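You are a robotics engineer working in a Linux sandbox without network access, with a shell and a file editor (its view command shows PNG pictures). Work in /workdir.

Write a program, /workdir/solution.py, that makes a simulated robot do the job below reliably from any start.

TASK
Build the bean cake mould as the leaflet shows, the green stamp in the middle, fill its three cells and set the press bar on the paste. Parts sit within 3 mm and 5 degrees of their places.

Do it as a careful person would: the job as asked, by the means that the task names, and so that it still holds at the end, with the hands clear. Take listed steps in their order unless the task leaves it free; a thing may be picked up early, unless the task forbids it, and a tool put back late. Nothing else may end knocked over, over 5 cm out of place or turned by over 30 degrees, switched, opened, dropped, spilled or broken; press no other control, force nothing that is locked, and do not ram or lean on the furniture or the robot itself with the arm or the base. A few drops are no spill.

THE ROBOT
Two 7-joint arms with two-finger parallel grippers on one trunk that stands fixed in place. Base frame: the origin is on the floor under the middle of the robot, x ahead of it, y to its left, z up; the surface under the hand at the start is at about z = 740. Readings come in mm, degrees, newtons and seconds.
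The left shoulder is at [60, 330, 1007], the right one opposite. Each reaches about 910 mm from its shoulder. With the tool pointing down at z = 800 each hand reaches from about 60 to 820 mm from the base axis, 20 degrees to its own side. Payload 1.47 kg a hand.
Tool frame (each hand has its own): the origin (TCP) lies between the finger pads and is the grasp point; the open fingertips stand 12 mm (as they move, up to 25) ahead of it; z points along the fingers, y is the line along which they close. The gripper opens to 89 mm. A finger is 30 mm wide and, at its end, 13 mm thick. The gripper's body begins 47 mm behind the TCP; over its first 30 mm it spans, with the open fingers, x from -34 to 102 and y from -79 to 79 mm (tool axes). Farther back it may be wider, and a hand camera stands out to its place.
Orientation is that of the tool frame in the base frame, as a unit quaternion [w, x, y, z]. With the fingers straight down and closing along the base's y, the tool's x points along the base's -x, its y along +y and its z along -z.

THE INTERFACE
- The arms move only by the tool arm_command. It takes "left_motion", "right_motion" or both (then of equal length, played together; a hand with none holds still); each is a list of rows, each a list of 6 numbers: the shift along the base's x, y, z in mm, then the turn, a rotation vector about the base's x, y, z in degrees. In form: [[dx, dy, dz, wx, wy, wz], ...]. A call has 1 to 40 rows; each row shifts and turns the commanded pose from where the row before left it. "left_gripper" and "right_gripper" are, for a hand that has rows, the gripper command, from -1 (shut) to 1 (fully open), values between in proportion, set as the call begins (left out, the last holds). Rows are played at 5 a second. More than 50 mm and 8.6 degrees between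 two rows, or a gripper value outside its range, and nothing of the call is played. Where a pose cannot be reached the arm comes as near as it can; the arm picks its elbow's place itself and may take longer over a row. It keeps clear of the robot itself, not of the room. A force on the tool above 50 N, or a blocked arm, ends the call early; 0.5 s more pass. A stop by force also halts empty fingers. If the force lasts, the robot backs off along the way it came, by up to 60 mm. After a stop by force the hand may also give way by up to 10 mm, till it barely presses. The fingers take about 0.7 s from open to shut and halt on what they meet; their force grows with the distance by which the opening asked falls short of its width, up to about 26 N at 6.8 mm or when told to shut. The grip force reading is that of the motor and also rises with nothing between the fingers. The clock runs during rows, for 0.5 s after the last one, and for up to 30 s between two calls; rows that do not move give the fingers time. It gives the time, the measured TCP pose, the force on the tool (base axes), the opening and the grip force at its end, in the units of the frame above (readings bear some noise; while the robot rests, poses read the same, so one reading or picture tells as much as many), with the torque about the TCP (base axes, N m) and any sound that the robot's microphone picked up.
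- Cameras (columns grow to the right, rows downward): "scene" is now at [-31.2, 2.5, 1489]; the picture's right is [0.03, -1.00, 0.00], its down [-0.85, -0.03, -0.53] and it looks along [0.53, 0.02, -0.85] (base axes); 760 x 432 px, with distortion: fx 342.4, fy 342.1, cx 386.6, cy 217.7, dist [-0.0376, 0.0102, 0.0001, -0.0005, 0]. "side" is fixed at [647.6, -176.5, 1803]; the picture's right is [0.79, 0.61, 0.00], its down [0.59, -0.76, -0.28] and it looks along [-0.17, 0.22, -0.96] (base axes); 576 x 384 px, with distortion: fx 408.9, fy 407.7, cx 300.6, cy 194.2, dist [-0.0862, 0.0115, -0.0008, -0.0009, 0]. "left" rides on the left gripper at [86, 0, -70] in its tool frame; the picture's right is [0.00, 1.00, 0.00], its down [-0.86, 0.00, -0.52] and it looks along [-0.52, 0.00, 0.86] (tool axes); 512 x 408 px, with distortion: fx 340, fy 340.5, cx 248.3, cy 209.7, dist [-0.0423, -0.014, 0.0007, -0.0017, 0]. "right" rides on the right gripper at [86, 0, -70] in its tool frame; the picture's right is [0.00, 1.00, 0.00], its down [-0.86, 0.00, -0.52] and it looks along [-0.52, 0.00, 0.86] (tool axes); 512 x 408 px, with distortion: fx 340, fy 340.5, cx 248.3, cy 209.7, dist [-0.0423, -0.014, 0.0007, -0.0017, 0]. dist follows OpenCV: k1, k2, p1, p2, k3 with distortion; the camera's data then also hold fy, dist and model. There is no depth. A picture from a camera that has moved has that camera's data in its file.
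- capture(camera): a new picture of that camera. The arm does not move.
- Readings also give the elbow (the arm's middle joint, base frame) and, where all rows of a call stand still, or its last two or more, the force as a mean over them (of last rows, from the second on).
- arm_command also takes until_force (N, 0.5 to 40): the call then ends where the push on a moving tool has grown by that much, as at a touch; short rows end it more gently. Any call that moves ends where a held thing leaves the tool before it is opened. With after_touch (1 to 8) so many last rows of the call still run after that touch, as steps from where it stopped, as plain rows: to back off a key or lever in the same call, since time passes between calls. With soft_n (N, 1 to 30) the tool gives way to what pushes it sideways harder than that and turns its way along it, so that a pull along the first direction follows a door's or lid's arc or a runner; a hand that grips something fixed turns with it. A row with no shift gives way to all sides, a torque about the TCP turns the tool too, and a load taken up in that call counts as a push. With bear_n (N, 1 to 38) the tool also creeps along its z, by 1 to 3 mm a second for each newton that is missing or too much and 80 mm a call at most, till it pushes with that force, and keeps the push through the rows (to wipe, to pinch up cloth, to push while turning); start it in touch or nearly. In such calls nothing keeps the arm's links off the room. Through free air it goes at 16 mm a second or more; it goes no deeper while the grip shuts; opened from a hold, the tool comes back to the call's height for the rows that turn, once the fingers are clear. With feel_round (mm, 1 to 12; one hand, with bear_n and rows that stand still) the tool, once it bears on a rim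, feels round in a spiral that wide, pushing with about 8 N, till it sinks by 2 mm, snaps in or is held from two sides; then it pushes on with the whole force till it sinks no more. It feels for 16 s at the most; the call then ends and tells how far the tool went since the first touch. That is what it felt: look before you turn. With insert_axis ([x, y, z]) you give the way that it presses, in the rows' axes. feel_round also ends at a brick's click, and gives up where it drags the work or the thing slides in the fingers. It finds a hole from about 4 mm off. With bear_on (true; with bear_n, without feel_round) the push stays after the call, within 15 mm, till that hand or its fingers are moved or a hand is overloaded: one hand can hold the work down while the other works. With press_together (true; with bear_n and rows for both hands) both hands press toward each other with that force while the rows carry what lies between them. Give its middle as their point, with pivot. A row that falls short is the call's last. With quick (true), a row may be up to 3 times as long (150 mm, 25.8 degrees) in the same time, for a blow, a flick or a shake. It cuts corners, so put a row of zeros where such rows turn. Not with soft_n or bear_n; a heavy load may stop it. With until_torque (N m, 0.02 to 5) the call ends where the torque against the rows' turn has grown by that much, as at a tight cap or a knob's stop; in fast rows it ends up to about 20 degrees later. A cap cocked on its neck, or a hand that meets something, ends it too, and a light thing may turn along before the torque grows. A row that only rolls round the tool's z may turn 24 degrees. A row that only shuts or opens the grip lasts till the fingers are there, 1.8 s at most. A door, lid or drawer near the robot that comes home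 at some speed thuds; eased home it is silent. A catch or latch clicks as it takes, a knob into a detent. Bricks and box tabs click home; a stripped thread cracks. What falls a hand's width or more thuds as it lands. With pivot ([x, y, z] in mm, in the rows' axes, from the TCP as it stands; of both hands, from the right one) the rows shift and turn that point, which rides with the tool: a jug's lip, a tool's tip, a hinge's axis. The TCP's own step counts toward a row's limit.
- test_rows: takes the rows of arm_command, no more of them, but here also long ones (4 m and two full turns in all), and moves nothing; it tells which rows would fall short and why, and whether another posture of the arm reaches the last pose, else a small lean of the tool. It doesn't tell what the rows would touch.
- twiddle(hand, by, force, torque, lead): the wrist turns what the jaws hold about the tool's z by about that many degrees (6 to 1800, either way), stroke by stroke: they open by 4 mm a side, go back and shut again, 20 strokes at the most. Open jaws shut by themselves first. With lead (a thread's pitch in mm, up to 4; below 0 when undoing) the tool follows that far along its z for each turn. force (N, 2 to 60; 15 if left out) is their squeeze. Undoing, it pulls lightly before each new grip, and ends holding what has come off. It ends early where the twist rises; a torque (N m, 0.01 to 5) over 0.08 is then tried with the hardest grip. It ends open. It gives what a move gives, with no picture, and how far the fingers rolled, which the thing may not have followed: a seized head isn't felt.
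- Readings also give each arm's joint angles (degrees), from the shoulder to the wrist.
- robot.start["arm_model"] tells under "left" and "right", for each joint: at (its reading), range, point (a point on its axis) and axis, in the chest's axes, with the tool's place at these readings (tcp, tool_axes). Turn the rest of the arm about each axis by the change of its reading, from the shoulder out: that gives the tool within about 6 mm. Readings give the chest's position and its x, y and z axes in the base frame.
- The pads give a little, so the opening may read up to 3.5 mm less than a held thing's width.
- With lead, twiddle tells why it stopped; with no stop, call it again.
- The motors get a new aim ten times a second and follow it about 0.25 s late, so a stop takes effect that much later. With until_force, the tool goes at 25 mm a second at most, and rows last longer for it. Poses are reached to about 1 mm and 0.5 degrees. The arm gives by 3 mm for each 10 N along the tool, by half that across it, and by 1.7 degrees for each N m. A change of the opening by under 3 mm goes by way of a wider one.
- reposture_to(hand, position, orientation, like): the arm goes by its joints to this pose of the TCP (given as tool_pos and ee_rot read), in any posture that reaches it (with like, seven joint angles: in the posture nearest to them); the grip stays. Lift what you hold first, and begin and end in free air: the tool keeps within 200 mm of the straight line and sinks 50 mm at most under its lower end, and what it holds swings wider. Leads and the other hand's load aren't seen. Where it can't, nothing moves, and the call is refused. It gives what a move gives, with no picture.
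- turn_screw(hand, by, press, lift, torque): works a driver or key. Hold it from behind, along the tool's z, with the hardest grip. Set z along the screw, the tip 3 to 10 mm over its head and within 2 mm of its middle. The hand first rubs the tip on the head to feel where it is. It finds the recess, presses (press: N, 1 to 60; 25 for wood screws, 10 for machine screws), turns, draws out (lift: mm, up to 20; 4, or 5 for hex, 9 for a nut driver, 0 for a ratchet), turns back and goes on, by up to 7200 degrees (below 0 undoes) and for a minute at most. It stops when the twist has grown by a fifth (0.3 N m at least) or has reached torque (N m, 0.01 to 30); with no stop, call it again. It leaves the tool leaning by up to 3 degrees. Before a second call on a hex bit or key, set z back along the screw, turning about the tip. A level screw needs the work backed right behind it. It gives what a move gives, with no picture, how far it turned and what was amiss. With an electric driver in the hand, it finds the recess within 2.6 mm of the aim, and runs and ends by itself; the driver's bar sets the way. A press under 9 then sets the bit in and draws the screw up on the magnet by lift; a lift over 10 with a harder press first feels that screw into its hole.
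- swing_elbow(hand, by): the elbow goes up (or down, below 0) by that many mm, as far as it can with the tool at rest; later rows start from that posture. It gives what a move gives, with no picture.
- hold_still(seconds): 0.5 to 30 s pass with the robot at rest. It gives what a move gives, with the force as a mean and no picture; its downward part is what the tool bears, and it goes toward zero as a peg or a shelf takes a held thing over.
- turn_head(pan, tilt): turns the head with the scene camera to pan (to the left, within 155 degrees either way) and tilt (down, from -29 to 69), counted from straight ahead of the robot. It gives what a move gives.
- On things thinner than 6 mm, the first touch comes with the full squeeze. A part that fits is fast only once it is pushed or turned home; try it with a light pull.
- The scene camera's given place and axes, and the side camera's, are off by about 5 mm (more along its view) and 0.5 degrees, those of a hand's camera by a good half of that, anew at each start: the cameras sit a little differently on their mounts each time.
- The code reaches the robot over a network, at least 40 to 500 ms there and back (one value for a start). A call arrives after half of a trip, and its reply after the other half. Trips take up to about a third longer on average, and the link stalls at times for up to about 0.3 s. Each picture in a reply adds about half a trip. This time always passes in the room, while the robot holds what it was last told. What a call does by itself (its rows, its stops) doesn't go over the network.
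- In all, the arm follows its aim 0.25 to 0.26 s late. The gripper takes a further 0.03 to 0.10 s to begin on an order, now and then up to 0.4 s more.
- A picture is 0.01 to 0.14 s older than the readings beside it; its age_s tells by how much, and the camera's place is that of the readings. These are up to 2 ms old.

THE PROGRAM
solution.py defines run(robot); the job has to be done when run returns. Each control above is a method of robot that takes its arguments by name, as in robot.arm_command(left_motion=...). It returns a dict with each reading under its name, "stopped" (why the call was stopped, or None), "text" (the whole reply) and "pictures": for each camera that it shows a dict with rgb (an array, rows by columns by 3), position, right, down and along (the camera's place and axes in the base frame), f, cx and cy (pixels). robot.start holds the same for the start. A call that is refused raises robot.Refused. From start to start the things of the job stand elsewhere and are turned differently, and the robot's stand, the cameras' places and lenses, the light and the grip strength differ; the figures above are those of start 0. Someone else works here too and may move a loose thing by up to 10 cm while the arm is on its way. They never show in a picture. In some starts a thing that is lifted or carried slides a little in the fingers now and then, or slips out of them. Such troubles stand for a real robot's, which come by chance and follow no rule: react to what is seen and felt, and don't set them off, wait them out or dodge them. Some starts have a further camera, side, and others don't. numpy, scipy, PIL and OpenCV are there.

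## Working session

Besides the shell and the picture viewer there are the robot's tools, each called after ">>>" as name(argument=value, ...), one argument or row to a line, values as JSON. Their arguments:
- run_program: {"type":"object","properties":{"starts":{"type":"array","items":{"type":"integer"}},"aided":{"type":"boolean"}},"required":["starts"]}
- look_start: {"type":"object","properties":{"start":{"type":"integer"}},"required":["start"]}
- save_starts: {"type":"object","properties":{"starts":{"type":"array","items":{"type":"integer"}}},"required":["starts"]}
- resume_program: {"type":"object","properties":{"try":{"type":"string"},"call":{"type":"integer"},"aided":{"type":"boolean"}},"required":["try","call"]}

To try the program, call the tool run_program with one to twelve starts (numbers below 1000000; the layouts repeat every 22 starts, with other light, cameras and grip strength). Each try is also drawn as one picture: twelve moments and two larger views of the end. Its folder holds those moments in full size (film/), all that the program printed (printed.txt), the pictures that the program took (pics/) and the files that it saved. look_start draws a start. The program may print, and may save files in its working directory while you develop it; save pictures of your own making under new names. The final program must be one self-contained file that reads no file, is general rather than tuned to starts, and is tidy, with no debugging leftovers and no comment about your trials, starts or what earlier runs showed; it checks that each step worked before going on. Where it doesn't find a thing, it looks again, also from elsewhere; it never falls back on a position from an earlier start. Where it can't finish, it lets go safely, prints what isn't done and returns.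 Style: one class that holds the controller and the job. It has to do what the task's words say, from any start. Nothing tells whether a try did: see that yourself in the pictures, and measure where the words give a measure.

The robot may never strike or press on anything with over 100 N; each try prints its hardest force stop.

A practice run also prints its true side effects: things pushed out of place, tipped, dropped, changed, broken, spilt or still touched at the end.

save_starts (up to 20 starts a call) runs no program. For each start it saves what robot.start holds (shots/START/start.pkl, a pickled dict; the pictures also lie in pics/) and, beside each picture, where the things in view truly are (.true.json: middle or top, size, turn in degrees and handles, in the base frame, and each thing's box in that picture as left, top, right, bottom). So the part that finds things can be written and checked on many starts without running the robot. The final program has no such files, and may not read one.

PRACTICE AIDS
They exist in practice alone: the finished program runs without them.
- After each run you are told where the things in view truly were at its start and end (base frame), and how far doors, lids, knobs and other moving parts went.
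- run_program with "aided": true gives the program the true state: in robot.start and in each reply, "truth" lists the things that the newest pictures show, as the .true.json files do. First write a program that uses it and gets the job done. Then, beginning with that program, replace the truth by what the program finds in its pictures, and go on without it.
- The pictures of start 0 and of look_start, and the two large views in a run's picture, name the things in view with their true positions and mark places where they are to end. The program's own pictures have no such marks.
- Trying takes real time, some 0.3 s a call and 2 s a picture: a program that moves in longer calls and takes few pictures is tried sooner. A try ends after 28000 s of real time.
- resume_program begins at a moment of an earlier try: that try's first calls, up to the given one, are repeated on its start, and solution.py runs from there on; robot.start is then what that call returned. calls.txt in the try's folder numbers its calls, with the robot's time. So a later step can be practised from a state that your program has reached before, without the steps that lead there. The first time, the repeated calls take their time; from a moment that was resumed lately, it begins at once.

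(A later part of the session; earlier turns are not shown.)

```bash
cd /workdir && cat src/path.py && cat src/z_dev.py
```

```text
def straight_path(start, end, step, roll=0.0):
    """Poses from start (left out) to end; roll is the share of the turn made about the tool's z."""
    turn = turn_of(inv(start) @ end @ spin(z=-roll))
    travel = end[:3, 3] - start[:3, 3]
    count = int(np.ceil(max(1, norm(travel) / step, (norm(turn) + abs(roll)) / 8)))
    return [shift(*share * travel) @ start @ spin(*share * turn) @ spin(z=share * roll)
            for share in np.arange(1, count + 1) / count]


def path_through(poses, step=35.0):
    return [one for start, end in zip(poses, poses[1:]) if not np.allclose(start, end)
            for one in straight_path(start, end, step)]


def rows_between(poses):
    return [np.r_[(after - before)[:3, 3], turn_of(after @ inv(before))].tolist()
            for before, after in zip(poses, poses[1:])]


def nearest_on_path(poses, tool):
    """Where on a path a stopped tool's commanded pose lies; the tool's own pose if it is far off."""
    fine = [poses[0]] + path_through(poses, 0.25)
    offsets = [norm((p - tool)[:3, 3]) + 50 * norm((p - tool)[:3, :3]) for p in fine]
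    return fine[np.argmin(offsets)] if min(offsets) < 5 else tool


# ---------------------------------------------------------------- grips and seats

def make_grips(yaws, width, top, depth, offsets, leans, cants, extra_cost=0.0):
    """Ways to hold a part by its sides, the fingers' lowest corner at a depth under its top.

    A lean is about the closing line. A cant is across it, so the part tilts as the pads close.
    """
    grips = []
    for yaw, offset, lean, cant in product(yaws, offsets, leans, cants):
        inside = (depth - 15 * np.sin(np.radians(abs(lean)))) / np.cos(np.radians(lean))
        middle = shift(offset, 0, top - depth / 2) @ spin(z=yaw)
        fingers = shift(z=depth / 2) @ spin(y=180 - lean) @ shift(z=inside - tip_reach(width))
        tilt = np.sin(np.radians(abs(cant)))
        rise = max(0.0, width / 2 * tilt - (top - depth / 2) * (1 - np.cos(np.radians(cant))))
        grips.append(SimpleNamespace(
            width=width, hold=middle @ fingers, take=shift(z=rise) @ middle @ spin(x=cant) @ fingers,
            opening=round(min(FULL_OPENING, width + 9 + 1.5 * depth * tilt)), cant=cant,
            release=round(width + (4 if width < 20 else 7)),
            cost=extra_cost + abs(offset) / 4 + max(-0.6 * lean, lean) + 2.5 * abs(cant)))
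    return grips


def either_way(*values):
    return [0, *values, *(-value for value in values)]


QUARTERS, HALVES = (0, 90, 180, 270), (0, 180)
STAMP_GRIPS = make_grips(QUARTERS, 47, 14, 6.5, [0], either_way(6, 12), [0])
GRIPS = {
    "green stamp": STAMP_GRIPS, "red stamp": STAMP_GRIPS, "black stamp": STAMP_GRIPS,
    "rail": make_grips(HALVES, 12, 35, 17, either_way(20, 45), either_way(10, 20), either_way(12, 24)),
    "slat": make_grips(HALVES, 10, 30, 16, either_way(7), either_way(10, 18, 24, 30, 36), either_way(12, 22, 32)),
    "paste": make_grips(QUARTERS, 42, 34, 12, [0], either_way(8, 16, 23, 30), either_way(8)),
    "press bar": (make_grips(HALVES, 22, 50, 20, [0], either_way(10, 20), either_way(6, 12))
                  + make_grips((90, 270), 80, 50, 20, [0], either_way(10, 20), [0], extra_cost=20)),
}


def make_seat(kind, x, y, z, sink, turns, yaw=0.0):
    """A place on the board, how far the part sinks into it, and the turns under which it fits alike."""
    return SimpleNamespace(kind=kind, pose=shift(x, y, z) @ spin(z=yaw), sink=sink, turns=turns)


# In the leaflet's order. The board's x points to the robot's left.
SEATS = ([make_seat(f"{colour} stamp", x, 0, 21, 5, QUARTERS) for colour, x in (("green", 0), ("red", 60), ("black", -60))]
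         + [make_seat("rail", 0, y, 21, 5, HALVES) for y in (-31, 31)]
         + [make_seat("slat", x, 0, 26, 30, HALVES, yaw=90) for x in (90, -90, 30, -30)]
         + [make_seat("paste", x, 0, 36, 20, QUARTERS) for x in (0, 60, -60)]
         + [make_seat("press bar", 0, 0, 70, 42, HALVES)])


# ---- development hooks (not part of the final program)
import pickle, time, traceback, copy
np.set_printoptions(precision=1, suppress=True, linewidth=220)
LOG = open('log.txt', 'w')
BRIEF = open('brief.txt', 'w')
def log(*a):
    print(*a, file=LOG, flush=True)
def brief(*a, end='\n'):
    print(*a, file=BRIEF, flush=True, end=end)
def r(x, n=1):
    return ' '.join(f'{v:.{n}f}' for v in np.ravel(x))
CALLS = [0]
TRUTH = {}
class Spy:
    def __init__(self, robot):
        self._r = robot; self.start = robot.start; self.Refused = robot.Refused
    def __getattr__(self, name):
        f = getattr(self._r, name)
        def g(**k):
            CALLS[0] += 1
            try:
                out = f(**k)
            except self.Refused as e:
                log(f'  #{CALLS[0]} {name} REFUSED', str(e)[:150]); raise
            if name == 'test_rows':
                if 'short' in out['text']: log(f'  #{CALLS[0]} test_rows', out['text'][:200])
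            elif name != 'capture':
                t = out['text']
                if out.get('stopped') and 'as much as was asked' not in t or 'out of reach' in t or 'sound' in t.lower() or 'heard' in t:
                    log(f'  #{CALLS[0]} {name}:', ' | '.join(l for l in t.split('\n') if not l.startswith(('left_', 'right_', 'chest', 'head', 'time', 'left joints allow', 'right joints allow')))[:330])
            if out.get('truth') is not None: TRUTH['last'] = out['truth']
            return out
        return g
_fit = fit_edges
FITS = []
def fit_edges(views, shape, guess, *a, **k):
    out = _fit(views, shape, guess, *a, **k)
    FITS.append((shape, out[1]))
    return out
class Dev(MouldBuilder):
    nview = 0
    def look(self, camera):
        v = super().look(camera)
        c = copy.copy(v); c.maps = None; c.rgb = cv2.imencode('.png', v.rgb.astype(np.uint8))[1]; c.white = self.white[camera]
        c.camera = camera; c.call = CALLS[0]; c.board = self.board; c.built = dict(self.built); c.loose = [(p.kind, p.pose) for p in self.loose]
        c.leaflet = self.leaflet; c.truth = TRUTH.get('last'); c.caller = traceback.extract_stack()[-2].name
        j = getattr(self, 'job', None)
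        c.job = j and dict(kind=j.part.kind, held=j.held.copy(), seat=j.seat, pose=j.part.pose, sink=j.sink, hold=j.grip.hold, take=j.grip.take)
        c.aim = self.aim.get(camera); c.opening = self.opening(camera) if camera in SIDE else 0
        with open('views.pkl', 'ab') as f: pickle.dump(c, f)
        self.nview += 1; self.lastview = v; self.lastview_caller = c.caller
        return v
    def tag(self): return f'#{CALLS[0]} v{self.nview - 1}'
    def survey(self):
        super().survey()
        log('survey', self.tag(), 'board', r(twist_of(self.board)), 'missing', [k for k in GRIPS if self.missing(k)], 'leaflet', self.leaflet is not None and r(twist_of(self.leaflet), 0))
    def search(self, *a):
        log(' SEARCH', self.tag(), *a); super().search(*a)
        log(' searched', self.tag(), [(p.kind, r(twist_of(p.pose), 0)) for p in self.loose if p.kind == a[0]])
    def take(self, job):
        self.job = job; g = job.grip
        t = job.part.pose @ g.take
        log(f'TAKE {job.part.kind} {job.hand} {self.tag()} t={self.state["time_s"]:.0f} at', r(twist_of(job.part.pose)[[0, 1, 2, 5]], 0), 'cost', r(job.cost), 'tilt', r(180 - tilt_of(g.hold), 0), 'cant', g.cant, 'cam', r(yaw_of(t), 0), '->', r(yaw_of(self.board @ job.seat @ g.hold), 0))
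        super().take(job)
        log('  took True', self.tag(), 'open', self.opening(job.hand), 'held', r(twist_of(job.held @ g.hold)))
    def refind(self, part, views, span):
        before = part.pose; FITS.clear()
        ok = super().refind(part, views, span)
        log('  refind' if len(views) == 1 else '  recheck', ok, r(twist_of(inv(before) @ part.pose)[[0, 1, 2, 5]]), 'sup', r(max([f[1] for f in FITS], default=0), 2))
        return ok
    def measure(self, job):
        FITS.clear(); b = self.board
        try: super().measure(job)
        finally:
          if FITS:
            sh = SHAPES[job.part.kind]
            log('  meas', self.tag(), 'off', r(twist_of(inv(self.board @ job.seat) @ self.lastview.tool @ job.held)), '| held', r(twist_of(job.held @ job.grip.hold)),
                f'sup {max(f[1] for f in FITS if f[0] is sh):.2f}x{sum(f[0] is sh for f in FITS)}', '| board', r(twist_of(inv(b) @ self.board)[[0, 1, 2, 5]]), f'{FITS[-1][1]:.2f}',
                '| land', r(twist_of(inv(self.aim[job.hand]) @ self.lastview.tool)[[0, 1, 2, 5]]), 'F', r(self.state[job.hand + '_wrist_force'], 0))
    def centre(self, job):
        n = CALLS[0]; super().centre(job); log('  centred', CALLS[0] - n, r(self.seat_error(job)))
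    def accept(self, index):
        ok = super().accept(index)
        seat = SEATS[index]
        if ok: log('  SEATED', self.tag(), r((inv(seat.pose) @ self.built[index])[:2, 3]), 'sup', r(max([f[1] for f in FITS[-1:]], default=0), 2))
        elif self.lastview_caller == 'check_seat': log('  NOT SEATED', self.tag(), r(twist_of(inv(self.board @ self.job.seat) @ self.job.part.pose)))
        return ok
    def recover(self, job):
        import sys
        held = not any(p is job.part for p in self.loose)
        last = self.tool(job.hand) @ job.held if held else job.part.pose
        log(f'  SETBACK {sys.exc_info()[1]}', self.tag(), 'last', r(last[:3, 3] - (0, 0, 740), 0), 'board', r((inv(self.board) @ last)[:2, 3], 0))
        super().recover(job)
        p = job.part.pose; T = ''
        if TRUTH.get('last'):
            key = {'green': 'ring', 'red': 'flower', 'black': 'lattice', 'press': 'press'}.get(job.part.kind.split()[0], job.part.kind)
            c = [t for t in TRUTH['last'] if key in t['name'] and 'tray' not in t['name'] and not any(norm(mapped(q.pose, SHAPES[q.kind].middle) - t['centre']) < 12 for q in self.loose if q is not job.part and q.pose is not None)
                 and not any(norm(mapped(self.board @ w, SHAPES[SEATS[i].kind].middle) - t['centre']) < 6 for i, w in self.built.items() if SEATS[i].kind == job.part.kind)]
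            if c:
                t = min(c, key=lambda t: norm(np.array(t['centre'])[:2] - last[:2, 3])); T = f"true {r(np.array(t['centre']) - (0, 0, 740), 0)} yaw {t['yaw']:.0f} tilt {t['tilt']}"
        log('  FOUND', self.tag(), 'none' if p is None else f"{r(mapped(p, SHAPES[job.part.kind].middle) - (0, 0, 740), 0)} yaw {yaw_of(p):.0f} tilt {tilt_of(p):.0f}", T)
    def run(self):
        try:
            super().run()
        except Exception:
            log('CRASH', traceback.format_exc()[-700:]); raise
        v = self.look('scene')
        if len(self.built) < len(SEATS): log('UNFINISHED')
print = lambda *a, _p=print, **k: _p(*a, **k) if k or 'again' not in str(a[0]) else None
def run(robot):
    Dev(Spy(robot)).run()
```

```bash
cd /workdir && sed -n 1,330p src/c_robot.py
```

```text
# ---------------------------------------------------------------- the controller and the job

CAMERA = shift(86.2, 0, -69.2) @ spin(y=-31.1) @ spin(z=90)
TRAVEL_Z = TABLE_Z + 210
HOVER = 60.0
ROOM = 4.0


class Unfinished(Exception):
    """The job cannot go on."""


class Setback(Exception):
    """A step did not work; the robot looks again and tries anew."""


def require(condition, reason):
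    if not condition:
        raise Setback(reason)


class MouldBuilder:
    def __init__(self, robot):
        self.robot = robot
        self.state = robot.start
        self.chest = shift(*robot.start["chest position"])
        self.aim = {hand: self.tool(hand) for hand in SIDE}
        self.mount = {camera: np.eye(4) for camera in ("left", "right", "scene")}
        self.white = {}
        self.parked = set()
        self.board = None
        self.leaflet = None
        self.loose = []
        self.homes = []
        self.built = {}
        self.mould = SHAPES["board"]

    # ------------------------------------------------------------ moving

    def tool(self, hand):
        matrix = shift(*self.state[f"{hand}_tool_pos"])
        matrix[:3, :3] = Rotation.from_quat(np.roll(self.state[f"{hand}_ee_rot"], -1)).as_matrix()
        return matrix

    def opening(self, hand):
        return self.state[f"{hand}_opening"]

    def posture(self, hand, target):
        return arm_posture(self.robot.start["arm_model"][hand], inv(self.chest) @ target)

    def play(self, hand, path, opening=None, **guards):
        """Run the tool through the poses, a row each; False if the robot stopped on the way."""
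        if opening is not None:
            guards[f"{hand}_gripper"] = float(np.clip(2 * opening / FULL_OPENING - 1, -1, 1))
        for first in range(0, len(path), 40):
            poses = [self.aim[hand]] + path[first:first + 40]
            self.state = self.robot.arm_command(**{f"{hand}_motion": rows_between(poses)}, **guards)
            self.aim[hand] = poses[-1]
            if self.state["stopped"] or "out of reach" in self.state["text"]:
                self.aim[hand] = nearest_on_path(poses, self.tool(hand))
                return False
        return True

    def move(self, hand, target, step=35.0, **options):
        return self.play(hand, straight_path(self.aim[hand], target, step), **options)

    def nudge(self, hand, x=0.0, y=0.0, z=0.0, **options):
        return self.move(hand, shift(x, y, z) @ self.aim[hand], **options)

    def set_opening(self, hand, opening):
        rows = 3 + int(abs(self.opening(hand) - opening) / 25)
        return self.play(hand, [self.aim[hand]] * rows, opening)

    def reposture(self, hand, target):
        """Go through free air to a pose, in the posture with the elbow high."""
        angles = self.posture(hand, target)
        orientation = np.roll(Rotation.from_matrix(target[:3, :3]).as_quat(), 1)
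        like = {} if angles is None else {"like": angles.tolist()}
        try:
            self.state = self.robot.reposture_to(hand=hand, position=target[:3, 3].tolist(),
                                                 orientation=orientation.tolist(), **like)
        except self.robot.Refused:
            return False
        arrived = norm(self.tool(hand)[:3, 3] - target[:3, 3]) < 3 and not self.state["stopped"]
        self.aim[hand] = target if arrived else self.tool(hand)
        return arrived

    def way_up(self, hand, start, height):
        """Poses from the start up to a height, as straight as the arm's reach allows, then back from the leaflet."""
        inward = unit((self.chest[:3, 3] + (60, 330 * SIDE[hand], 0) - start[:3, 3]) * (1, 1, 0))
        way = [start]
        while way[-1][2, 3] < height - 1:
            above = shift(z=min(30, height - way[-1][2, 3])) @ way[-1]
            choices = (shift(*distance * inward) @ above for distance in range(0, 80, 10))
            way.append(next((one for one in choices if self.posture(hand, one) is not None), above))
        back = 0.0 if self.board is None else max(0.0, way[-1][0, 3] - self.board[0, 3] - 80)
        return way + [shift(-back) @ way[-1]]

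    def travel(self, hand, target, opening=None):
        """Take the empty hand over everything on the table to a pose, the other hand out of its way."""
        if hand in self.parked:
            self.park("left" if hand == "right" else "right")
        self.parked.discard(hand)
        way_out, way_in = self.way_up(hand, self.aim[hand], TRAVEL_Z), self.way_up(hand, target, TRAVEL_Z)[::-1]
        if not (self.play(hand, path_through(way_out)) and self.reposture(hand, way_in[0])):
            return False
        return self.play(hand, path_through(way_in) or [target], opening)

    def park(self, hand):
        if hand not in self.parked:
            self.travel(hand, tool_pose((300, 520 * SIDE[hand], TABLE_Z + 300), 90 * SIDE[hand]))
            self.parked.add(hand)

    # ------------------------------------------------------------ looking

    def look(self, camera):
        picture = self.robot.capture(camera=camera)["pictures"][camera]
        given = shift(*picture["position"])
        given[:3, :3] = Rotation.from_matrix(np.array([picture[k] for k in ("right", "down", "along")]).T).as_matrix()
        view = SimpleNamespace(rgb=picture["rgb"].astype(np.float32), given=given, pose=given @ self.mount[camera],
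                               focal=np.array([picture["f"], picture.get("fy", picture["f"])]),
                               centre=np.array([picture["cx"], picture["cy"]]),
                               distortion=[float(k) for k in picture.get("dist", (0, 0, 0, 0))[:4]],
                               tool=given @ inv(CAMERA), hand=[])
        if camera in SIDE:
            view.hand = [(view.tool, finger_boxes(self.opening(camera)), 1.0)]
        white = white_of(view.rgb)
        self.white[camera] = white if white is not None else self.white.get(camera, np.full(3, 180.0))
        distance = (given[2, 3] - TABLE_Z - 15) / max(0.5, -given[2, 2])
        view.maps = colour_maps(view.rgb, self.white[camera], view.focal[0] / max(distance, 100))
        return view

    def look_from(self, hand, point, distance, heading, lean=0.0):
        """A picture of a point, in a list, from the first of some like poses that the arm reaches."""
        for (nearer, more_lean), turn in product(((1.0, 0), (0.92, 10), (0.85, 20), (0.8, 30)), (0, 25)):
            turned = tool_pose(point, heading + turn * SIDE[hand], lean + more_lean)
            target = turned @ CAMERA @ shift(z=-distance * nearer) @ inv(CAMERA)
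            target[:3, 3] -= turned[:3, :3] @ CAMERA[:3, 3]
            clear = self.clearance(hand_shape(FULL_OPENING), target) > 25 and target[2, 3] > TABLE_Z + POST_TOP + 35
            if clear and self.posture(hand, target) is not None and self.travel(hand, target, FULL_OPENING):
                return [self.look(hand)]
        return []

    def things(self, but=None):
        """Shape and pose of all that is known to stand on the table."""
        things = [(self.mould, self.board), (LEAFLET, self.leaflet)]
        things += [(SHAPES[part.kind], part.pose) for part in self.loose if part is not but]
        return [(shape, where) for shape, where in things if where is not None]

    def solids(self, but=None):
        return [(where, shape.boxes, -20.0 if shape is LEAFLET else 0.5) for shape, where in self.things(but)]

    def clearance(self, shape, where, but=None):
        return min([mapped(where, shape.points)[:, 2].min() - TABLE_Z + 3]
                   + [gap_between(shape, where, *thing) for thing in self.things(but)])

    def find_board(self):
        shape = SHAPES["board"]
        for pan, tilt in ((None, None), (0, 58), (25, 50), (-25, 50)):
            if pan is not None:
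                self.state = self.robot.turn_head(pan=pan, tilt=tilt)
            view = self.look("scene")
            fields = colour_fields([view], "wood")
            poses = table_poses([view], fields, shape, np.eye(4), box((200, 850), 450, (TABLE_Z, TABLE_Z)), 10)
            for self.board in best_poses([view], fields, shape, poses, 1, 50, 0.6):
                return view
        raise Unfinished("the board was not found")

    def calibrate(self, hand):
        """Find from several sides of the board how the hand's camera sits, and where the board is."""
        side, seen = SIDE[hand], []
        self.mount[hand] = np.eye(4)
        for distance, heading, lean in ((280, -5, 0), (290, 90, -15), (290, -100, 10), (270, 20, 10), (300, 180, -20)):
            if len(seen) < 4:
                for view in self.look_from(hand, self.board[:3, 3] + (0, 0, BOARD_TOP), distance, side * heading, lean):
                    where, support = self.fit_board([view], (10, 10, 10, 2, 2, 3), (21, 105))
                    if support > 0.7:
                        moved = norm((where - self.board)[:3, 3]) > 15
                        seen = seen * (not moved) + [(view.given, inv(view.pose) @ where)]
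                        self.board = shift(*where[:2, 3], TABLE_Z) @ spin(z=yaw_of(where))
        if len(seen) < 2:
            raise Unfinished(f"the {hand} camera did not find the board")

        def unpack(values):
            return pose(values[:3], values[3:6]), self.board @ pose(values[6:9], values[9:])

        def misfit(values):
            mount, board = unpack(values)
            errors = [twist_of(inv(board) @ given @ mount @ local) / np.repeat([0.4, 0.15], 3) for given, local in seen]
            return np.r_[np.ravel(errors), values[:6] / (2, 2, 4, 0.4, 0.4, 0.4), values[8:11] / (0.5, 0.1, 0.1)]

        self.mount[hand], self.board = unpack(least_squares(misfit, np.zeros(12), loss="soft_l1").x)

    def fit_board(self, views, spread, spans, solids=()):
        """The board's pose and support, searched ever wider round its last place."""
        where, support = None, 0.0
        for span in spans:
            guess = self.board
            if span > 30:
                poses = grid_poses(guess, guess, steps(span, 7), steps(span, 7), 0, 0, 0, steps(30, 3))
                guess, = best_poses(views, colour_fields(views, "wood"), self.mould, poses, 1, 50, -1)
            where, support = fit_near(views, self.mould, guess, solids, min(span, 21), 4, spread)
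            if support > 0.6:
                break
        return where, support

    def missing(self, kind):
        open_seats = [seat for index, seat in enumerate(SEATS) if seat.kind == kind and index not in self.built]
        return len(open_seats) - sum(part.kind == kind for part in self.loose)

    def note(self, kind, where):
        self.loose.append(SimpleNamespace(kind=kind, pose=where, failed=[]))

    def forget(self, part):
        self.loose = [other for other in self.loose if other is not part]

    def collect(self, views, zone):
        """Note the parts not yet known that stand upright in a zone of the table."""
        for kind in ("press bar", "rail", "slat", "paste", "red stamp", "green stamp", "black stamp"):
            if views and self.missing(kind) > 0:
                for where in find_parts(views, kind, zone, self.solids(), self.missing(kind)):
                    self.note(kind, where)

    def zone(self, x, y):
        return box(x, y, 0) + (*self.board[:2, 3], TABLE_Z)

    def survey(self):
        for hand in SIDE:
            self.park(hand)
        behind, beside = [self.find_board()], {}
        for hand, side in SIDE.items():
            self.calibrate(hand)
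            middle = self.board[:3, 3] + (0, 0, 15)
            behind += self.look_from(hand, middle + (170, 0, 0), 380, -10 * side)
            self.leaflet = find_leaflet(behind, self.board)
            beside[hand] = (self.look_from(hand, middle + (20, 310 * side, 0), 420, 15 * side, -12)
                            + self.look_from(hand, middle + (190, 290 * side, 0), 400, 35 * side))
        self.collect(behind[1:], self.zone((80, 260), 200))
        for hand, side in SIDE.items():
            self.collect(beside[hand] + behind[1:], self.zone((-200, 380), (-20 * side, 560 * side)))

    def look_round(self, hand, point):
        """Pictures of a place from three sides; the board is measured anew if it is near."""
        views = []
        for distance, heading, lean in ((300, 0, 0), (300, 90, -10), (300, -90, 0), (280, 45, 10), (280, 135, -25)):
            if len(views) < 3:
                views += self.look_from(hand, (*point[:2], TABLE_Z + 30), distance, heading * SIDE[hand], lean)
        if views and norm((point - self.board[:3, 3])[:2]) < 200:
            where, support = self.fit_board(views, (5, 5, 0.3, 0.05, 0.05, 3), (7, 105))
            self.board = where if support > 0.5 else self.board
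        return views

    def look_again(self, hand, point):
        """Check the loose parts round a place, and find those that are no longer where they were."""
        views = self.look_round(hand, point)
        near = [part for part in self.loose if norm((part.pose[:3, 3] - point)[:2]) < 120]
        lost = [part for part in near if views and not self.refind(part, views, 4)]
        for part in lost:
            self.forget(part)
        for part in lost:
            part.pose = find_fallen(views, SHAPES[part.kind], part.pose, self.things())
            if part.pose is not None:
                self.loose.append(part)

    def search(self, kind):
        """Look all over the table for a missing part."""
        for x, y in product((0, 200), (300, -300, 0, 480, -480)):
            place = self.board[:3, 3] + (x, y, 0)
            views = self.look_round("left" if place[1] > 0 else "right", place)
            self.collect(views, box(170, 170, 0) + place)
            if views and self.missing(kind) > 0:
                where = find_fallen(views, SHAPES[kind], shift(*place), self.things())
                if where is not None:
                    self.note(kind, where)
            if any(part.kind == kind for part in self.loose):
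                return

    # ------------------------------------------------------------ planning

    def plan(self, part, seat, best):
        """The handiest way to take a part and seat it that the arm reaches with room for the hand."""
        @lru_cache(maxsize=None)
        def room(number, turn):
            grip = GRIPS[part.kind][number]
            if turn is None:
                poses = [part.pose @ grip.take @ shift(z=-back) for back in (0, 15, 35, HOVER)]
                poses += [shift(z=40) @ poses[0], shift(z=40) @ poses[-1]]
            else:
                poses = [self.board @ seat.pose @ spin(z=turn) @ shift(z=up) @ grip.hold for up in (0, 15, 35, HOVER)]
            shape, least = hand_shape(grip.opening if turn is None else grip.release), ROOM
            for tool in poses:
                least = min(least, self.clearance(shape, tool, part) if least > 0 else least)
            return least

        @lru_cache(maxsize=None)
        def angles(hand, number, turn):
            grip = GRIPS[part.kind][number]
            tool = part.pose @ grip.take if turn is None else self.board @ seat.pose @ spin(z=turn) @ grip.hold
            above = shift(z=HOVER if turn is None else 85) @ tool
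            return self.posture(hand, tool) if self.posture(hand, above) is not None else None

        for number, grip in sorted(enumerate(GRIPS[part.kind]), key=lambda one: one[1].cost):
            for hand, turn in product(SIDE, seat.turns):
                cost = grip.cost + max(0.0, -SIDE[hand] * part.pose[1, 3]) / 5 + 15 * part.failed.count((hand, number))
                if (best and cost >= best.cost) or angles(hand, number, None) is None or angles(hand, number, turn) is None:
                    continue
                ends = np.array([angles(hand, number, None), angles(hand, number, turn)])
                cost += np.ptp(ends[:, 6]) / 20 + np.abs(ends[:, 2]).sum() / 5 + np.maximum(0, 55 - ends[:, 3]).sum() / 3
                if (best and cost >= best.cost) or min(room(number, None), room(number, turn)) < 0.5:
                    continue
                cost += 5 * (2 * ROOM - room(number, None) - room(number, turn))
                if not best or cost < best.cost:
                    best = SimpleNamespace(part=part, hand=hand, grip=grip, number=number, cost=cost,
                                           seat=seat.pose @ spin(z=turn), sink=seat.sink, held=inv(grip.hold))
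        return best

    # ------------------------------------------------------------ taking a part

    def refind(self, part, views, span):
        """Measure a loose part anew; False if it is no longer near its place."""
        where, support = fit_near(views, SHAPES[part.kind], part.pose, self.solids(part), span, 6)
        if support > 0.62:
            part.pose = where
        return support > 0.62

    def take(self, job):
        """Grip a loose part, looking again on the way down."""
        hand, part, grip = job.hand, job.part, job.grip
```

```bash
cd /workdir && sed -n '331,$p' src/c_robot.py
```

```text
        require(self.travel(hand, part.pose @ grip.take @ shift(z=-HOVER), grip.opening), "the hand did not get there")
        for back, span in ((25, 8), (0, 3), (0, 3), (0, 3)):
            view = self.look(hand)
            require(self.refind(part, [view], span), "it is no longer there")
            target = part.pose @ grip.take @ shift(z=-back)
            if (np.abs(twist_of(inv(target) @ view.tool)) < (1.5, 1, 1.2, 1.5, 2, 1)).all():
                break
            miss = (self.aim[hand] - view.tool)[:3, 3]
            require(self.move(hand, shift(*miss / 2) @ target, until_force=5), "the hand met something")
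        self.set_opening(hand, grip.width - (4.5 if part.kind == "paste" else 9))
        require(self.holds(job), "the fingers missed it")
        if not grip.cant:
            job.held[[0, 2], 3] = (inv(self.tool(hand)) @ part.pose)[[0, 2], 3]
        if tilt_of(part.pose) < 2 and part.pose[2, 3] < TABLE_Z + 2.5:
            self.homes.append(part.pose[:3, 3])
        self.forget(part)

    def holds(self, job):
        return -3.8 < self.opening(job.hand) - job.grip.width < 3

    def carry(self, job, target):
        """Lift the held part, take it over the posts and stop above the target, given as its pose."""
        hand, points = job.hand, mapped(job.held, SHAPES[job.part.kind].points)
        start, end = self.aim[hand], target @ inv(job.held)
        angles = self.posture(hand, end)
        wanted = 0.0 if angles is None else self.state[f"{hand}_joint angles"][6] - angles[6]
        roll = wanted + (yaw_of(inv(start) @ end) - wanted + 180) % 360 - 180
        hang = max(one[2, 3] - mapped(one, points)[:, 2].min() for one in [start] + straight_path(start, end, 50, roll))
        height = TABLE_Z + POST_TOP + 14 + hang
        way_out, way_in = self.way_up(hand, start, height), self.way_up(hand, end, height)[-2]
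        require(self.play(hand, path_through(way_out, 15)) and self.holds(job), "it was not lifted")
        across = straight_path(self.aim[hand], way_in, 15, roll)
        rows = rows_between([self.aim[hand]] + across[len(across) // 40::len(across) // 40 + 1])
        if "short" not in self.robot.test_rows(**{f"{hand}_motion": rows})["text"]:
            arrived = self.play(hand, across)
        else:
            arrived = self.nudge(hand, z=55) and self.reposture(hand, shift(z=55) @ way_in) and self.move(hand, way_in, 15)
        require(arrived and self.holds(job), "it was not carried over")

    def put_down(self, job):
        """Set the held part upright on a free place of the table where a part stood before."""
        hand, shape, now = job.hand, SHAPES[job.part.kind], self.tool(job.hand) @ job.held
        targets = [shift(*home[:2], TABLE_Z) @ spin(z=yaw_of(now) + turn)
                   for home in self.homes[::-1] for turn in either_way(30, 60, 90, 120, 150)]
        for target in targets:
            tool = target @ inv(job.held)
            if (self.posture(hand, tool) is not None and self.clearance(shape, shift(z=10) @ target) > 10
                    and self.clearance(hand_shape(job.grip.opening), tool) > 3):
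                self.carry(job, target)
                break
        self.nudge(hand, z=TABLE_Z - 3 - (self.tool(hand) @ job.held)[2, 3], step=4, until_force=4)

    # ------------------------------------------------------------ seating a part

    def measure(self, job):
        """Find in one picture how the part sits in the hand and where the board is."""
        require(self.holds(job), "it slipped out")
        view, shape = self.look(job.hand), SHAPES[job.part.kind]
        spread, guess = (3, 0.5, 3, 0.1, 3, 0.3), view.tool @ job.held
        mould = [(self.board, self.mould.boxes, -0.5)]
        fits = [fit_edges([view], shape, guess, view.tool, spread, mould, reaches)
                for reaches in ((1.0, 0.8, 0.5, 0.5), (2.5, 1.5, 0.8, 0.5, 0.5))]
        where, support = max(fits, key=lambda fit: fit[1])
        if support < 0.85:
            slides = grid_poses(guess, view.tool, steps(8, 4), 0, (0, 4, 8), 0, steps(8, 8), 0)
            fits = [fit_edges([view], shape, slid, view.tool, spread, mould, (2.5, 1.5, 0.8, 0.5)) for slid in slides]
            where, support = max(fits + [(where, support + 0.1)], key=lambda fit: fit[1])
        if support > 0.7:
            job.held = inv(view.tool) @ where
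        require(self.follow_board(view, shape, view.tool @ job.held), "the board is not where it was")

    def follow_board(self, view, shape, where):
        """Measure the board in a picture that also shows a part; False if it is not found."""
        part, spread = [(where, shape.boxes, 1.0)], (1, 1, 0.3, 0.05, 0.05, 0.3)
        board, support = fit_edges([view], self.mould, self.board, self.board, spread, part, (3, 1.5, 0.8, 0.5, 0.5))
        if support < 0.5:
            board, support = self.fit_board([view], (5, 5, 0.3, 0.05, 0.05, 3), (7, 21, 105), part)
        if support >= 0.5:
            self.board = board
        return support >= 0.5

    def seat_error(self, job):
        return twist_of(inv(self.board @ job.seat) @ self.tool(job.hand) @ job.held)

    def bring(self, job, height, step=15):
        """Move the held part to a height over its seat, allowing for how the arm misses its aim."""
        hand = job.hand
        target = shift(*job.miss[:2]) @ self.board @ job.seat @ shift(z=height) @ inv(job.held)
        if self.move(hand, target, step, until_force=6):
            job.miss += 0.6 * ((self.aim[hand] - self.tool(hand))[:3, 3] - job.miss)
        require(self.holds(job), "it slipped out")

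    def insert(self, job):
        """Lower the held part into its seat under a force guard, feeling round where it meets the rim."""
        hand, paste = job.hand, job.part.kind == "paste"
        job.miss = (self.aim[hand] - self.tool(hand))[:3, 3]
        self.measure(job)
        self.bring(job, job.sink + 15)
        self.measure(job)
        for attempt in range(4):
            self.bring(job, job.sink + 3)
            self.measure(job)
            self.bring(job, job.sink + 1)
            self.bring(job, -3, step=3)
            self.measure(job)
            if self.seat_error(job)[2] > 1.5 and not paste:
                self.play(hand, [self.aim[hand]] * 5, bear_n=6, feel_round=3, insert_axis=[0, 0, -1])
                self.aim[hand] = self.tool(hand)
                self.measure(job)
            if self.seat_error(job)[2] < 2.2:
                return self.centre(job) if paste else None
        raise Setback("it does not go in")

    def centre(self, job):
        """Set a block down again until it lies in the middle of its wide cell."""
        for attempt in range(5):
            if norm(self.seat_error(job)[:2]) < 1.0:
                break
            self.nudge(job.hand, z=self.tool(job.hand)[2, 3] - self.aim[job.hand][2, 3] + 2)
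            self.bring(job, 2)
            self.bring(job, -1, step=2)

    def release(self, job):
        job.part.pose = self.tool(job.hand) @ job.held
        self.loose.append(job.part)
        self.set_opening(job.hand, job.grip.release)
        self.nudge(job.hand, z=HOVER, step=15)

    def check_seat(self, job):
        """Measure the part that was let go, at the height that the arm felt."""
        shape, view = SHAPES[job.part.kind], self.look(job.hand)
        require(self.follow_board(view, shape, job.part.pose), "the board is not where it was")
        seat = self.board @ job.seat
        guesses = grid_poses(seat, seat, steps(3, 3), steps(3, 3), 0, 0, 0, 0) if job.part.kind == "paste" else [seat]
        where, support = best_fit([view], shape, guesses, (2, 2, 0.1, 0.1, 0.1, 2), self.solids(job.part), (2.5, 1.5, 0.8, 0.5))
        require(support > 0.6, "it is not seen in its seat")
        job.part.pose = where

    def accept(self, index):
        """Count a seat as built if a part sits in it."""
        seat = SEATS[index]
        for part, turn in product(self.loose, seat.turns):
            error = twist_of(inv(self.board @ seat.pose @ spin(z=turn)) @ part.pose)
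            play = 2.9 if seat.kind == "press bar" else 1.9
            if part.kind == seat.kind and norm(error[:2]) < play and abs(error[2]) < 2 and norm(error[3:]) < 3:
                self.forget(part)
                self.built[index] = seat.pose @ spin(z=turn) @ shift(*error[:2]) @ spin(z=error[5])
                self.mould = joined_shape(SHAPES["board"], [(SHAPES[SEATS[i].kind], at) for i, at in self.built.items()])
                return True
        return False

    # ------------------------------------------------------------ the job

    def choose(self, seat):
        if not any(part.kind == seat.kind for part in self.loose):
            self.search(seat.kind)
        job = None
        for part in sorted(self.loose, key=lambda one: one.pose[0, 3]):
            job = self.plan(part, seat, job) if part.kind == seat.kind else job
        if job is None:
            raise Unfinished(f"no {seat.kind} was found that a hand can take")
        return job

    def recover(self, job):
        """Free the hand after a setback and find out where the part is."""
        hand, part = job.hand, job.part
        part.failed.append((hand, job.number))
        if any(other is part for other in self.loose):
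            self.set_opening(hand, max(job.grip.release, self.opening(hand)))
            self.move(hand, self.aim[hand] @ shift(z=-35))
        else:
            with suppress(Setback):
                if self.holds(job):
                    self.put_down(job)
            self.release(job)
        self.look_again(hand, part.pose[:3, 3])

    def fill(self, index):
        for attempt in range(10):
            job = self.choose(SEATS[index])
            try:
                self.take(job)
                self.carry(job, self.board @ job.seat)
                self.insert(job)
                self.release(job)
                self.check_seat(job)
            except Setback as setback:
                print(f"The {job.part.kind} is tried again: {setback}.")
                self.recover(job)
            if self.accept(index):
                return
        raise Unfinished(f"the {SEATS[index].kind} could not be seated")

    def run(self):
        try:
            self.survey()
            for index in range(len(SEATS)):
                self.fill(index)
        except Unfinished as reason:
            print(f"Not done: {reason}.")
        for hand in SIDE:
            self.park(hand)


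def run(robot):
    MouldBuilder(robot).run()
```

```bash
cd /workdir && cat dev.py && cat t3.py && cat sm.py && cat lg.sh && cat show.py && cat ed.py && ls runs | tail -30 && ls shots
```

```text
import pickle,glob,sys,time,numpy as np,cv2
np.set_printoptions(precision=2,suppress=True,linewidth=200)
exec(''.join(open('/workdir/src/'+f).read() for f in ('a_geom.py','b_vision.py','path.py')),globals())
from mont import mont
import load
NAMES={'mould board':'board','mould rail':'rail','cross slat':'slat','flower stamp':'red stamp','ring stamp':'green stamp','lattice stamp':'black stamp','bean paste block':'paste','press bar':'press bar'}
LEAFLET_BOXES=LEAFLET.boxes
def remap(v,white=None):
    v.rgb=v.rgb.astype(np.float32)
    w=white_of(v.rgb)
    if w is None: w=white
    d=(v.given[2,3]-TABLE_Z-15)/max(0.5,-v.given[2,2])
    v.maps=colour_maps(v.rgb,w,v.focal[0]/max(d,100)); v.white=w
    return v
def survey(s):
    d=glob.glob(f'/workdir/runs/00[678]_start{s}')[0]
    views,T,b=pickle.load(open(d+'/views.pkl','rb'))
    views={k:remap(v,np.full(3,180.)) for k,v in views.items() if v is not None}
    TT={}
    for t in T+load.truth(s): TT[t['name'],tuple(np.round(t['centre'],0))]=t
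    return views,list(TT.values()),b
def tpose(t):
    c=np.array(t['centre'],float); c[2]-=t['size'][2]/2
    return pose(c,(0,0,t['yaw']))
def draw(v,items,scale=1,crop=None):
    im=cv2.resize(np.clip(v.rgb,0,255).astype(np.uint8)[:,:,::-1],None,fx=scale,fy=scale,interpolation=cv2.INTER_CUBIC)
    allp=[]
    for shape,w,*rest in items:
        if isinstance(shape,str): shape=SHAPES[shape]
        p,*_=visible_edges(v,shape,w,v.hand+(rest[0] if rest else []))
        if not len(p): continue
        px=(project(v,mapped(inv(v.pose)@w,p))[0]+0.5)*scale-0.5
        allp.append(px)
        for q in px: cv2.circle(im,tuple(np.round(q).astype(int)),0 if scale<3 else 1,(0,255,0) if shape.colour!='green' else (0,0,255),-1)
    if crop and allp:
        p=allp[0]; lo=np.maximum(p.min(0)-crop,0).astype(int); hi=(p.max(0)+crop).astype(int)
        im=im[lo[1]:hi[1],lo[0]:hi[0]]
    return im[::-1,::-1].copy()
def views_of(run):
    out=[]
    with open(glob.glob(f'/workdir/runs/{run}')[0]+'/views.pkl','rb') as f:
        while True:
            try: out.append(pickle.load(f))
            except EOFError: return out
def opened(v):
    if v.rgb.ndim!=3:
        v.rgb=cv2.imdecode(v.rgb,1); remap(v,v.white)
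    return v
def mould_of(v):
    return joined_shape(SHAPES['board'],[(SHAPES[SEATS[i].kind],w) for i,w in v.built.items()])
def refit(make,p0,groups,free=None,iters=4,prior=None):
    """groups: list of [views(or (view,solids) pairs), pose, spread]; Gauss-Newton on shape parameters and poses."""
    p=np.array(p0,float); n=len(p)
    for it in range(iters):
        sh=make(*p); H=np.zeros((n,n)); g=np.zeros(n); ss=[]
        alt=[make(*(p+0.02*np.eye(n)[i])) for i in range(n)]
        for G in groups:
            vs,w,spread,solids=G
            w,sup=fit_edges(vs,sh,w,w,spread,solids,reaches=(1.5,0.8,0.5)); G[1]=w
            A=[];B=[];y=[];W=[]
            for v in vs:
                rows=edge_equations(v,sh,w,w,list(solids),0.8)
                if not len(rows): continue
                pts=visible_edges(v,sh,w,v.hand+list(solids))[0]
                D=[]
                for a in alt:
                    q=visible_edges(v,a,w,v.hand+list(solids))[0]
                    d=q[None]-pts[:,None]; j=norm(d,axis=2).argmin(1); d=d[np.arange(len(pts)),j]
                    d[norm(d,axis=1)>0.1]=0
                    D.append((rows[:,:3]*d).sum(1)/0.02)
                A.append(rows[:,:6]);B.append(np.array(D).T);y.append(rows[:,6]);W.append(rows[:,7]*np.clip((rows[:,8]-3)/20,0,1)/(1+(rows[:,6]/0.6)**2))
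            A,B,y,W=map(np.concatenate,(A,B,y,W))
            AA=A.T*W@A+np.diag(0.25/np.square(spread)); AB=A.T*W@B
            H+=B.T*W@B-AB.T@np.linalg.solve(AA,AB); g+=B.T*W@y-AB.T@np.linalg.solve(AA,A.T*W@y)
            ss.append((sup,np.sqrt(np.average(y**2,weights=W))))
        p=p+np.linalg.solve(H+0.5*np.eye(n),g)
    return p,np.sqrt(np.diag(inv(H+1e-6*np.eye(n))))*0.3,np.array(ss)
from dev import *
cal=pickle.load(open('calib_all.pkl','rb'))
for s in map(int,sys.argv[1:]):
    t0=time.time()
    views,T,b=survey(s)
    for k,v in views.items():
        if k!='scene': v.pose=v.given@cal[s,k[:-2]][0]
    b=cal[s,'left'][1]
    t=[t for t in T if t['name']=='leaflet'][0]
    L=tpose(t)@spin(z=90)@shift(-96.5)
    w=find_leaflet([views[k] for k in ('scene','lefts2','rights2')],b)
    print(s,'leaflet',twist_of(inv(L)@w)[[0,1,5]].round(0),end=' | ')
    solids=[(b,SHAPES['board'].boxes,1.0),(w,LEAFLET_BOXES,-15)]
    c=b[:3,3]
    for kind,n,vk,zone in [('press bar',1,['lefts2','rights2'],((c[0]+80,c[0]+330),(c[1]-200,c[1]+200))),
        ('rail',2,['lefts0','lefts1'],((c[0]-200,c[0]+380),(c[1],c[1]+560))),('slat',4,['lefts0','lefts1','lefts2'],((c[0]-200,c[0]+380),(c[1],c[1]+560)))]+[
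        (k,3 if k=='paste' else 1,['rights0','rights1','rights2'],((c[0]-200,c[0]+380),(c[1]-560,c[1]+20))) for k in ('paste','red stamp','green stamp','black stamp')]:
        f=find_parts([views[k] for k in vk],kind,box(*zone,(TABLE_Z,TABLE_Z)),solids,n)
        tr=[tpose(t) for t in T if NAMES.get(t['name'])==kind]
        o=[]
        for p in f:
            d=[twist_of(inv(q)@p) for q in tr]; d=min(d,key=lambda e:norm(e[:2])); per=90 if kind[-5:] in('stamp','paste') else 180
            ya=(d[5]+per/2)%per-per/2
            if norm(d[:2])>2.2 or abs(ya)>1.5: o.append(f'({d[0]:.1f},{d[1]:.1f},{d[2]:.1f},{ya:.1f})')
        if o or len(f)<n: print(kind[:5],' '.join(o),'MISSING'*(len(f)<n),end=' | ')
        solids+=[(p,SHAPES[kind].boxes,1.0) for p in f[:n]]
    print(round(time.time()-t0))
# sm.py RUNGLOB : one line per try, plus the odd events
import sys,glob,re,numpy as np
for d in sorted(glob.glob('/workdir/runs/'+sys.argv[1])):
    L=open(d+'/log.txt').read().split('\n'); out=[]; cur=''
    for l in L:
        s=l.strip()
        if s.startswith('TAKE'):
            w=s.split(); k=w[1]; hand=[x for x in w if x in('left','right')][0]; v=[x for x in w if re.match(r'v\d',x)][0]
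            m=re.search(r'tilt (\d+) cant (-?\d+)',s); cur=f'{k}{hand[0].upper()}{v}'+(f'/l{m[1]}' if m[1]!='0' else '')+(f'/c{m[2]}' if m[2]!='0' else '')+':'; out.append(cur); h0=None; n=0
        elif s.startswith('centred'): out.append('c'+s.split()[1]) if int(s.split()[1])>6 else 0
        elif 'left the tool' in s: pass
        elif s.startswith('took False'): out.append('NOTAKE')
        elif s.startswith('took True'): h0=np.array(s.split('held')[1].split(),float)
        elif s.startswith('meas'):
            h=np.array(s.split('| held')[1].split('sup')[0].split(),float); n+=1
            if h0 is not None and (abs(h-h0)[[0,2,4]]>2.2).any(): out.append('SLIDE(%s %.0f,%.0f,%.0f)'%(s.split()[2],*(h-h0)[[0,2,4]]))
            h0=h
            sup=float(s.split('sup ')[1][:4]); bs=float(s.split('| land')[0].split()[-1])
            if sup<0.7: out.append(f'sup{sup}@{s.split()[2]}')
            if bs<0.55: out.append(f'bsup{bs}@{s.split()[2]}')
        elif 'first touch' in s: out.append('feel!') if 'it sank' not in s else 0
        elif s.startswith('SEATED'): out.append(f'ok{n};' if n>5 else 'ok;')
        elif s.startswith(('meas','refind','recheck','searched','survey')) or not s:
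            if s.startswith('survey') and ('missing []' not in s or 'False' in s): out.append(s[s.index('missing'):])
        else: out.append('<'+s[:170]+'>')
    t=' '.join(out)
    t=re.sub(r'(\w+)([LR])v\d+[/lc\-0-9]*: ok;',lambda m:m[1][0],t)
    print(d.split('/')[-1],t,'\n')
#!/bin/sh
# lg.sh RUN FROM TO  (view numbers)
awk -v a="v$2" -v b="v$3" '{for(i=1;i<=NF;i++){if($i==a)p=1}} p{print} {for(i=1;i<=NF;i++){if($i==b&&p)exit}}' /workdir/runs/$1/log.txt | sed 's/| held/|h/; s/| board/|b/; s/| land/|l/; s/-0\.0/0/g; s/ 0\.0/ 0/g' | cut -c1-${4:-200}
# show.py RUN scale cols idx...   (overlay: held part at the job's estimate, mould)
from dev import *
V=views_of(sys.argv[1]); sc=float(sys.argv[2]); ims=[]
for a in sys.argv[4:]:
    raw=a.endswith('r'); v=opened(V[int(a.rstrip('r'))]); items=[]
    if not raw:
        if v.job and v.caller=='measure':
            w=v.tool@v.job['held']; items=[(v.job['kind'],w),(mould_of(v),v.board,[(w,SHAPES[v.job['kind']].boxes,1)])]
        else: items=[(k,p) for k,p in v.loose]+[(mould_of(v),v.board)]
    ims.append(draw(v,items,sc))
mont('pics/m.png',ims,int(sys.argv[3]))
def sub(f,a,b):
    f='src/'+f; s=open(f).read(); assert s.count(a)==1,(f,a,s.count(a)); open(f,'w').write(s.replace(a,b))
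def between(f,a,b,new):
    f='src/'+f; s=open(f).read(); assert s.count(a)==1,(a,s.count(a)); i=s.index(a); j=s.index(b,i+1) if b else len(s); open(f,'w').write(s[:i]+new+s[j:])
007_start7
007_start8
007_start9
008_start11
008_start12
008_start14
008_start15
008_start16
008_start17
008_start18
008_start19
008_start20
008_start21
009_start8
010_start8
011_start8
012_start8
013_start8
014_start22
014_start23
014_start24
014_start25
014_start26
014_start27
015_start23
015_start24
015_start26
015_start27
015_start28
015_start29
0
1
10
11
12
13
14
15
16
17
18
19
2
20
21
3
4
5
6
7
8
9
```

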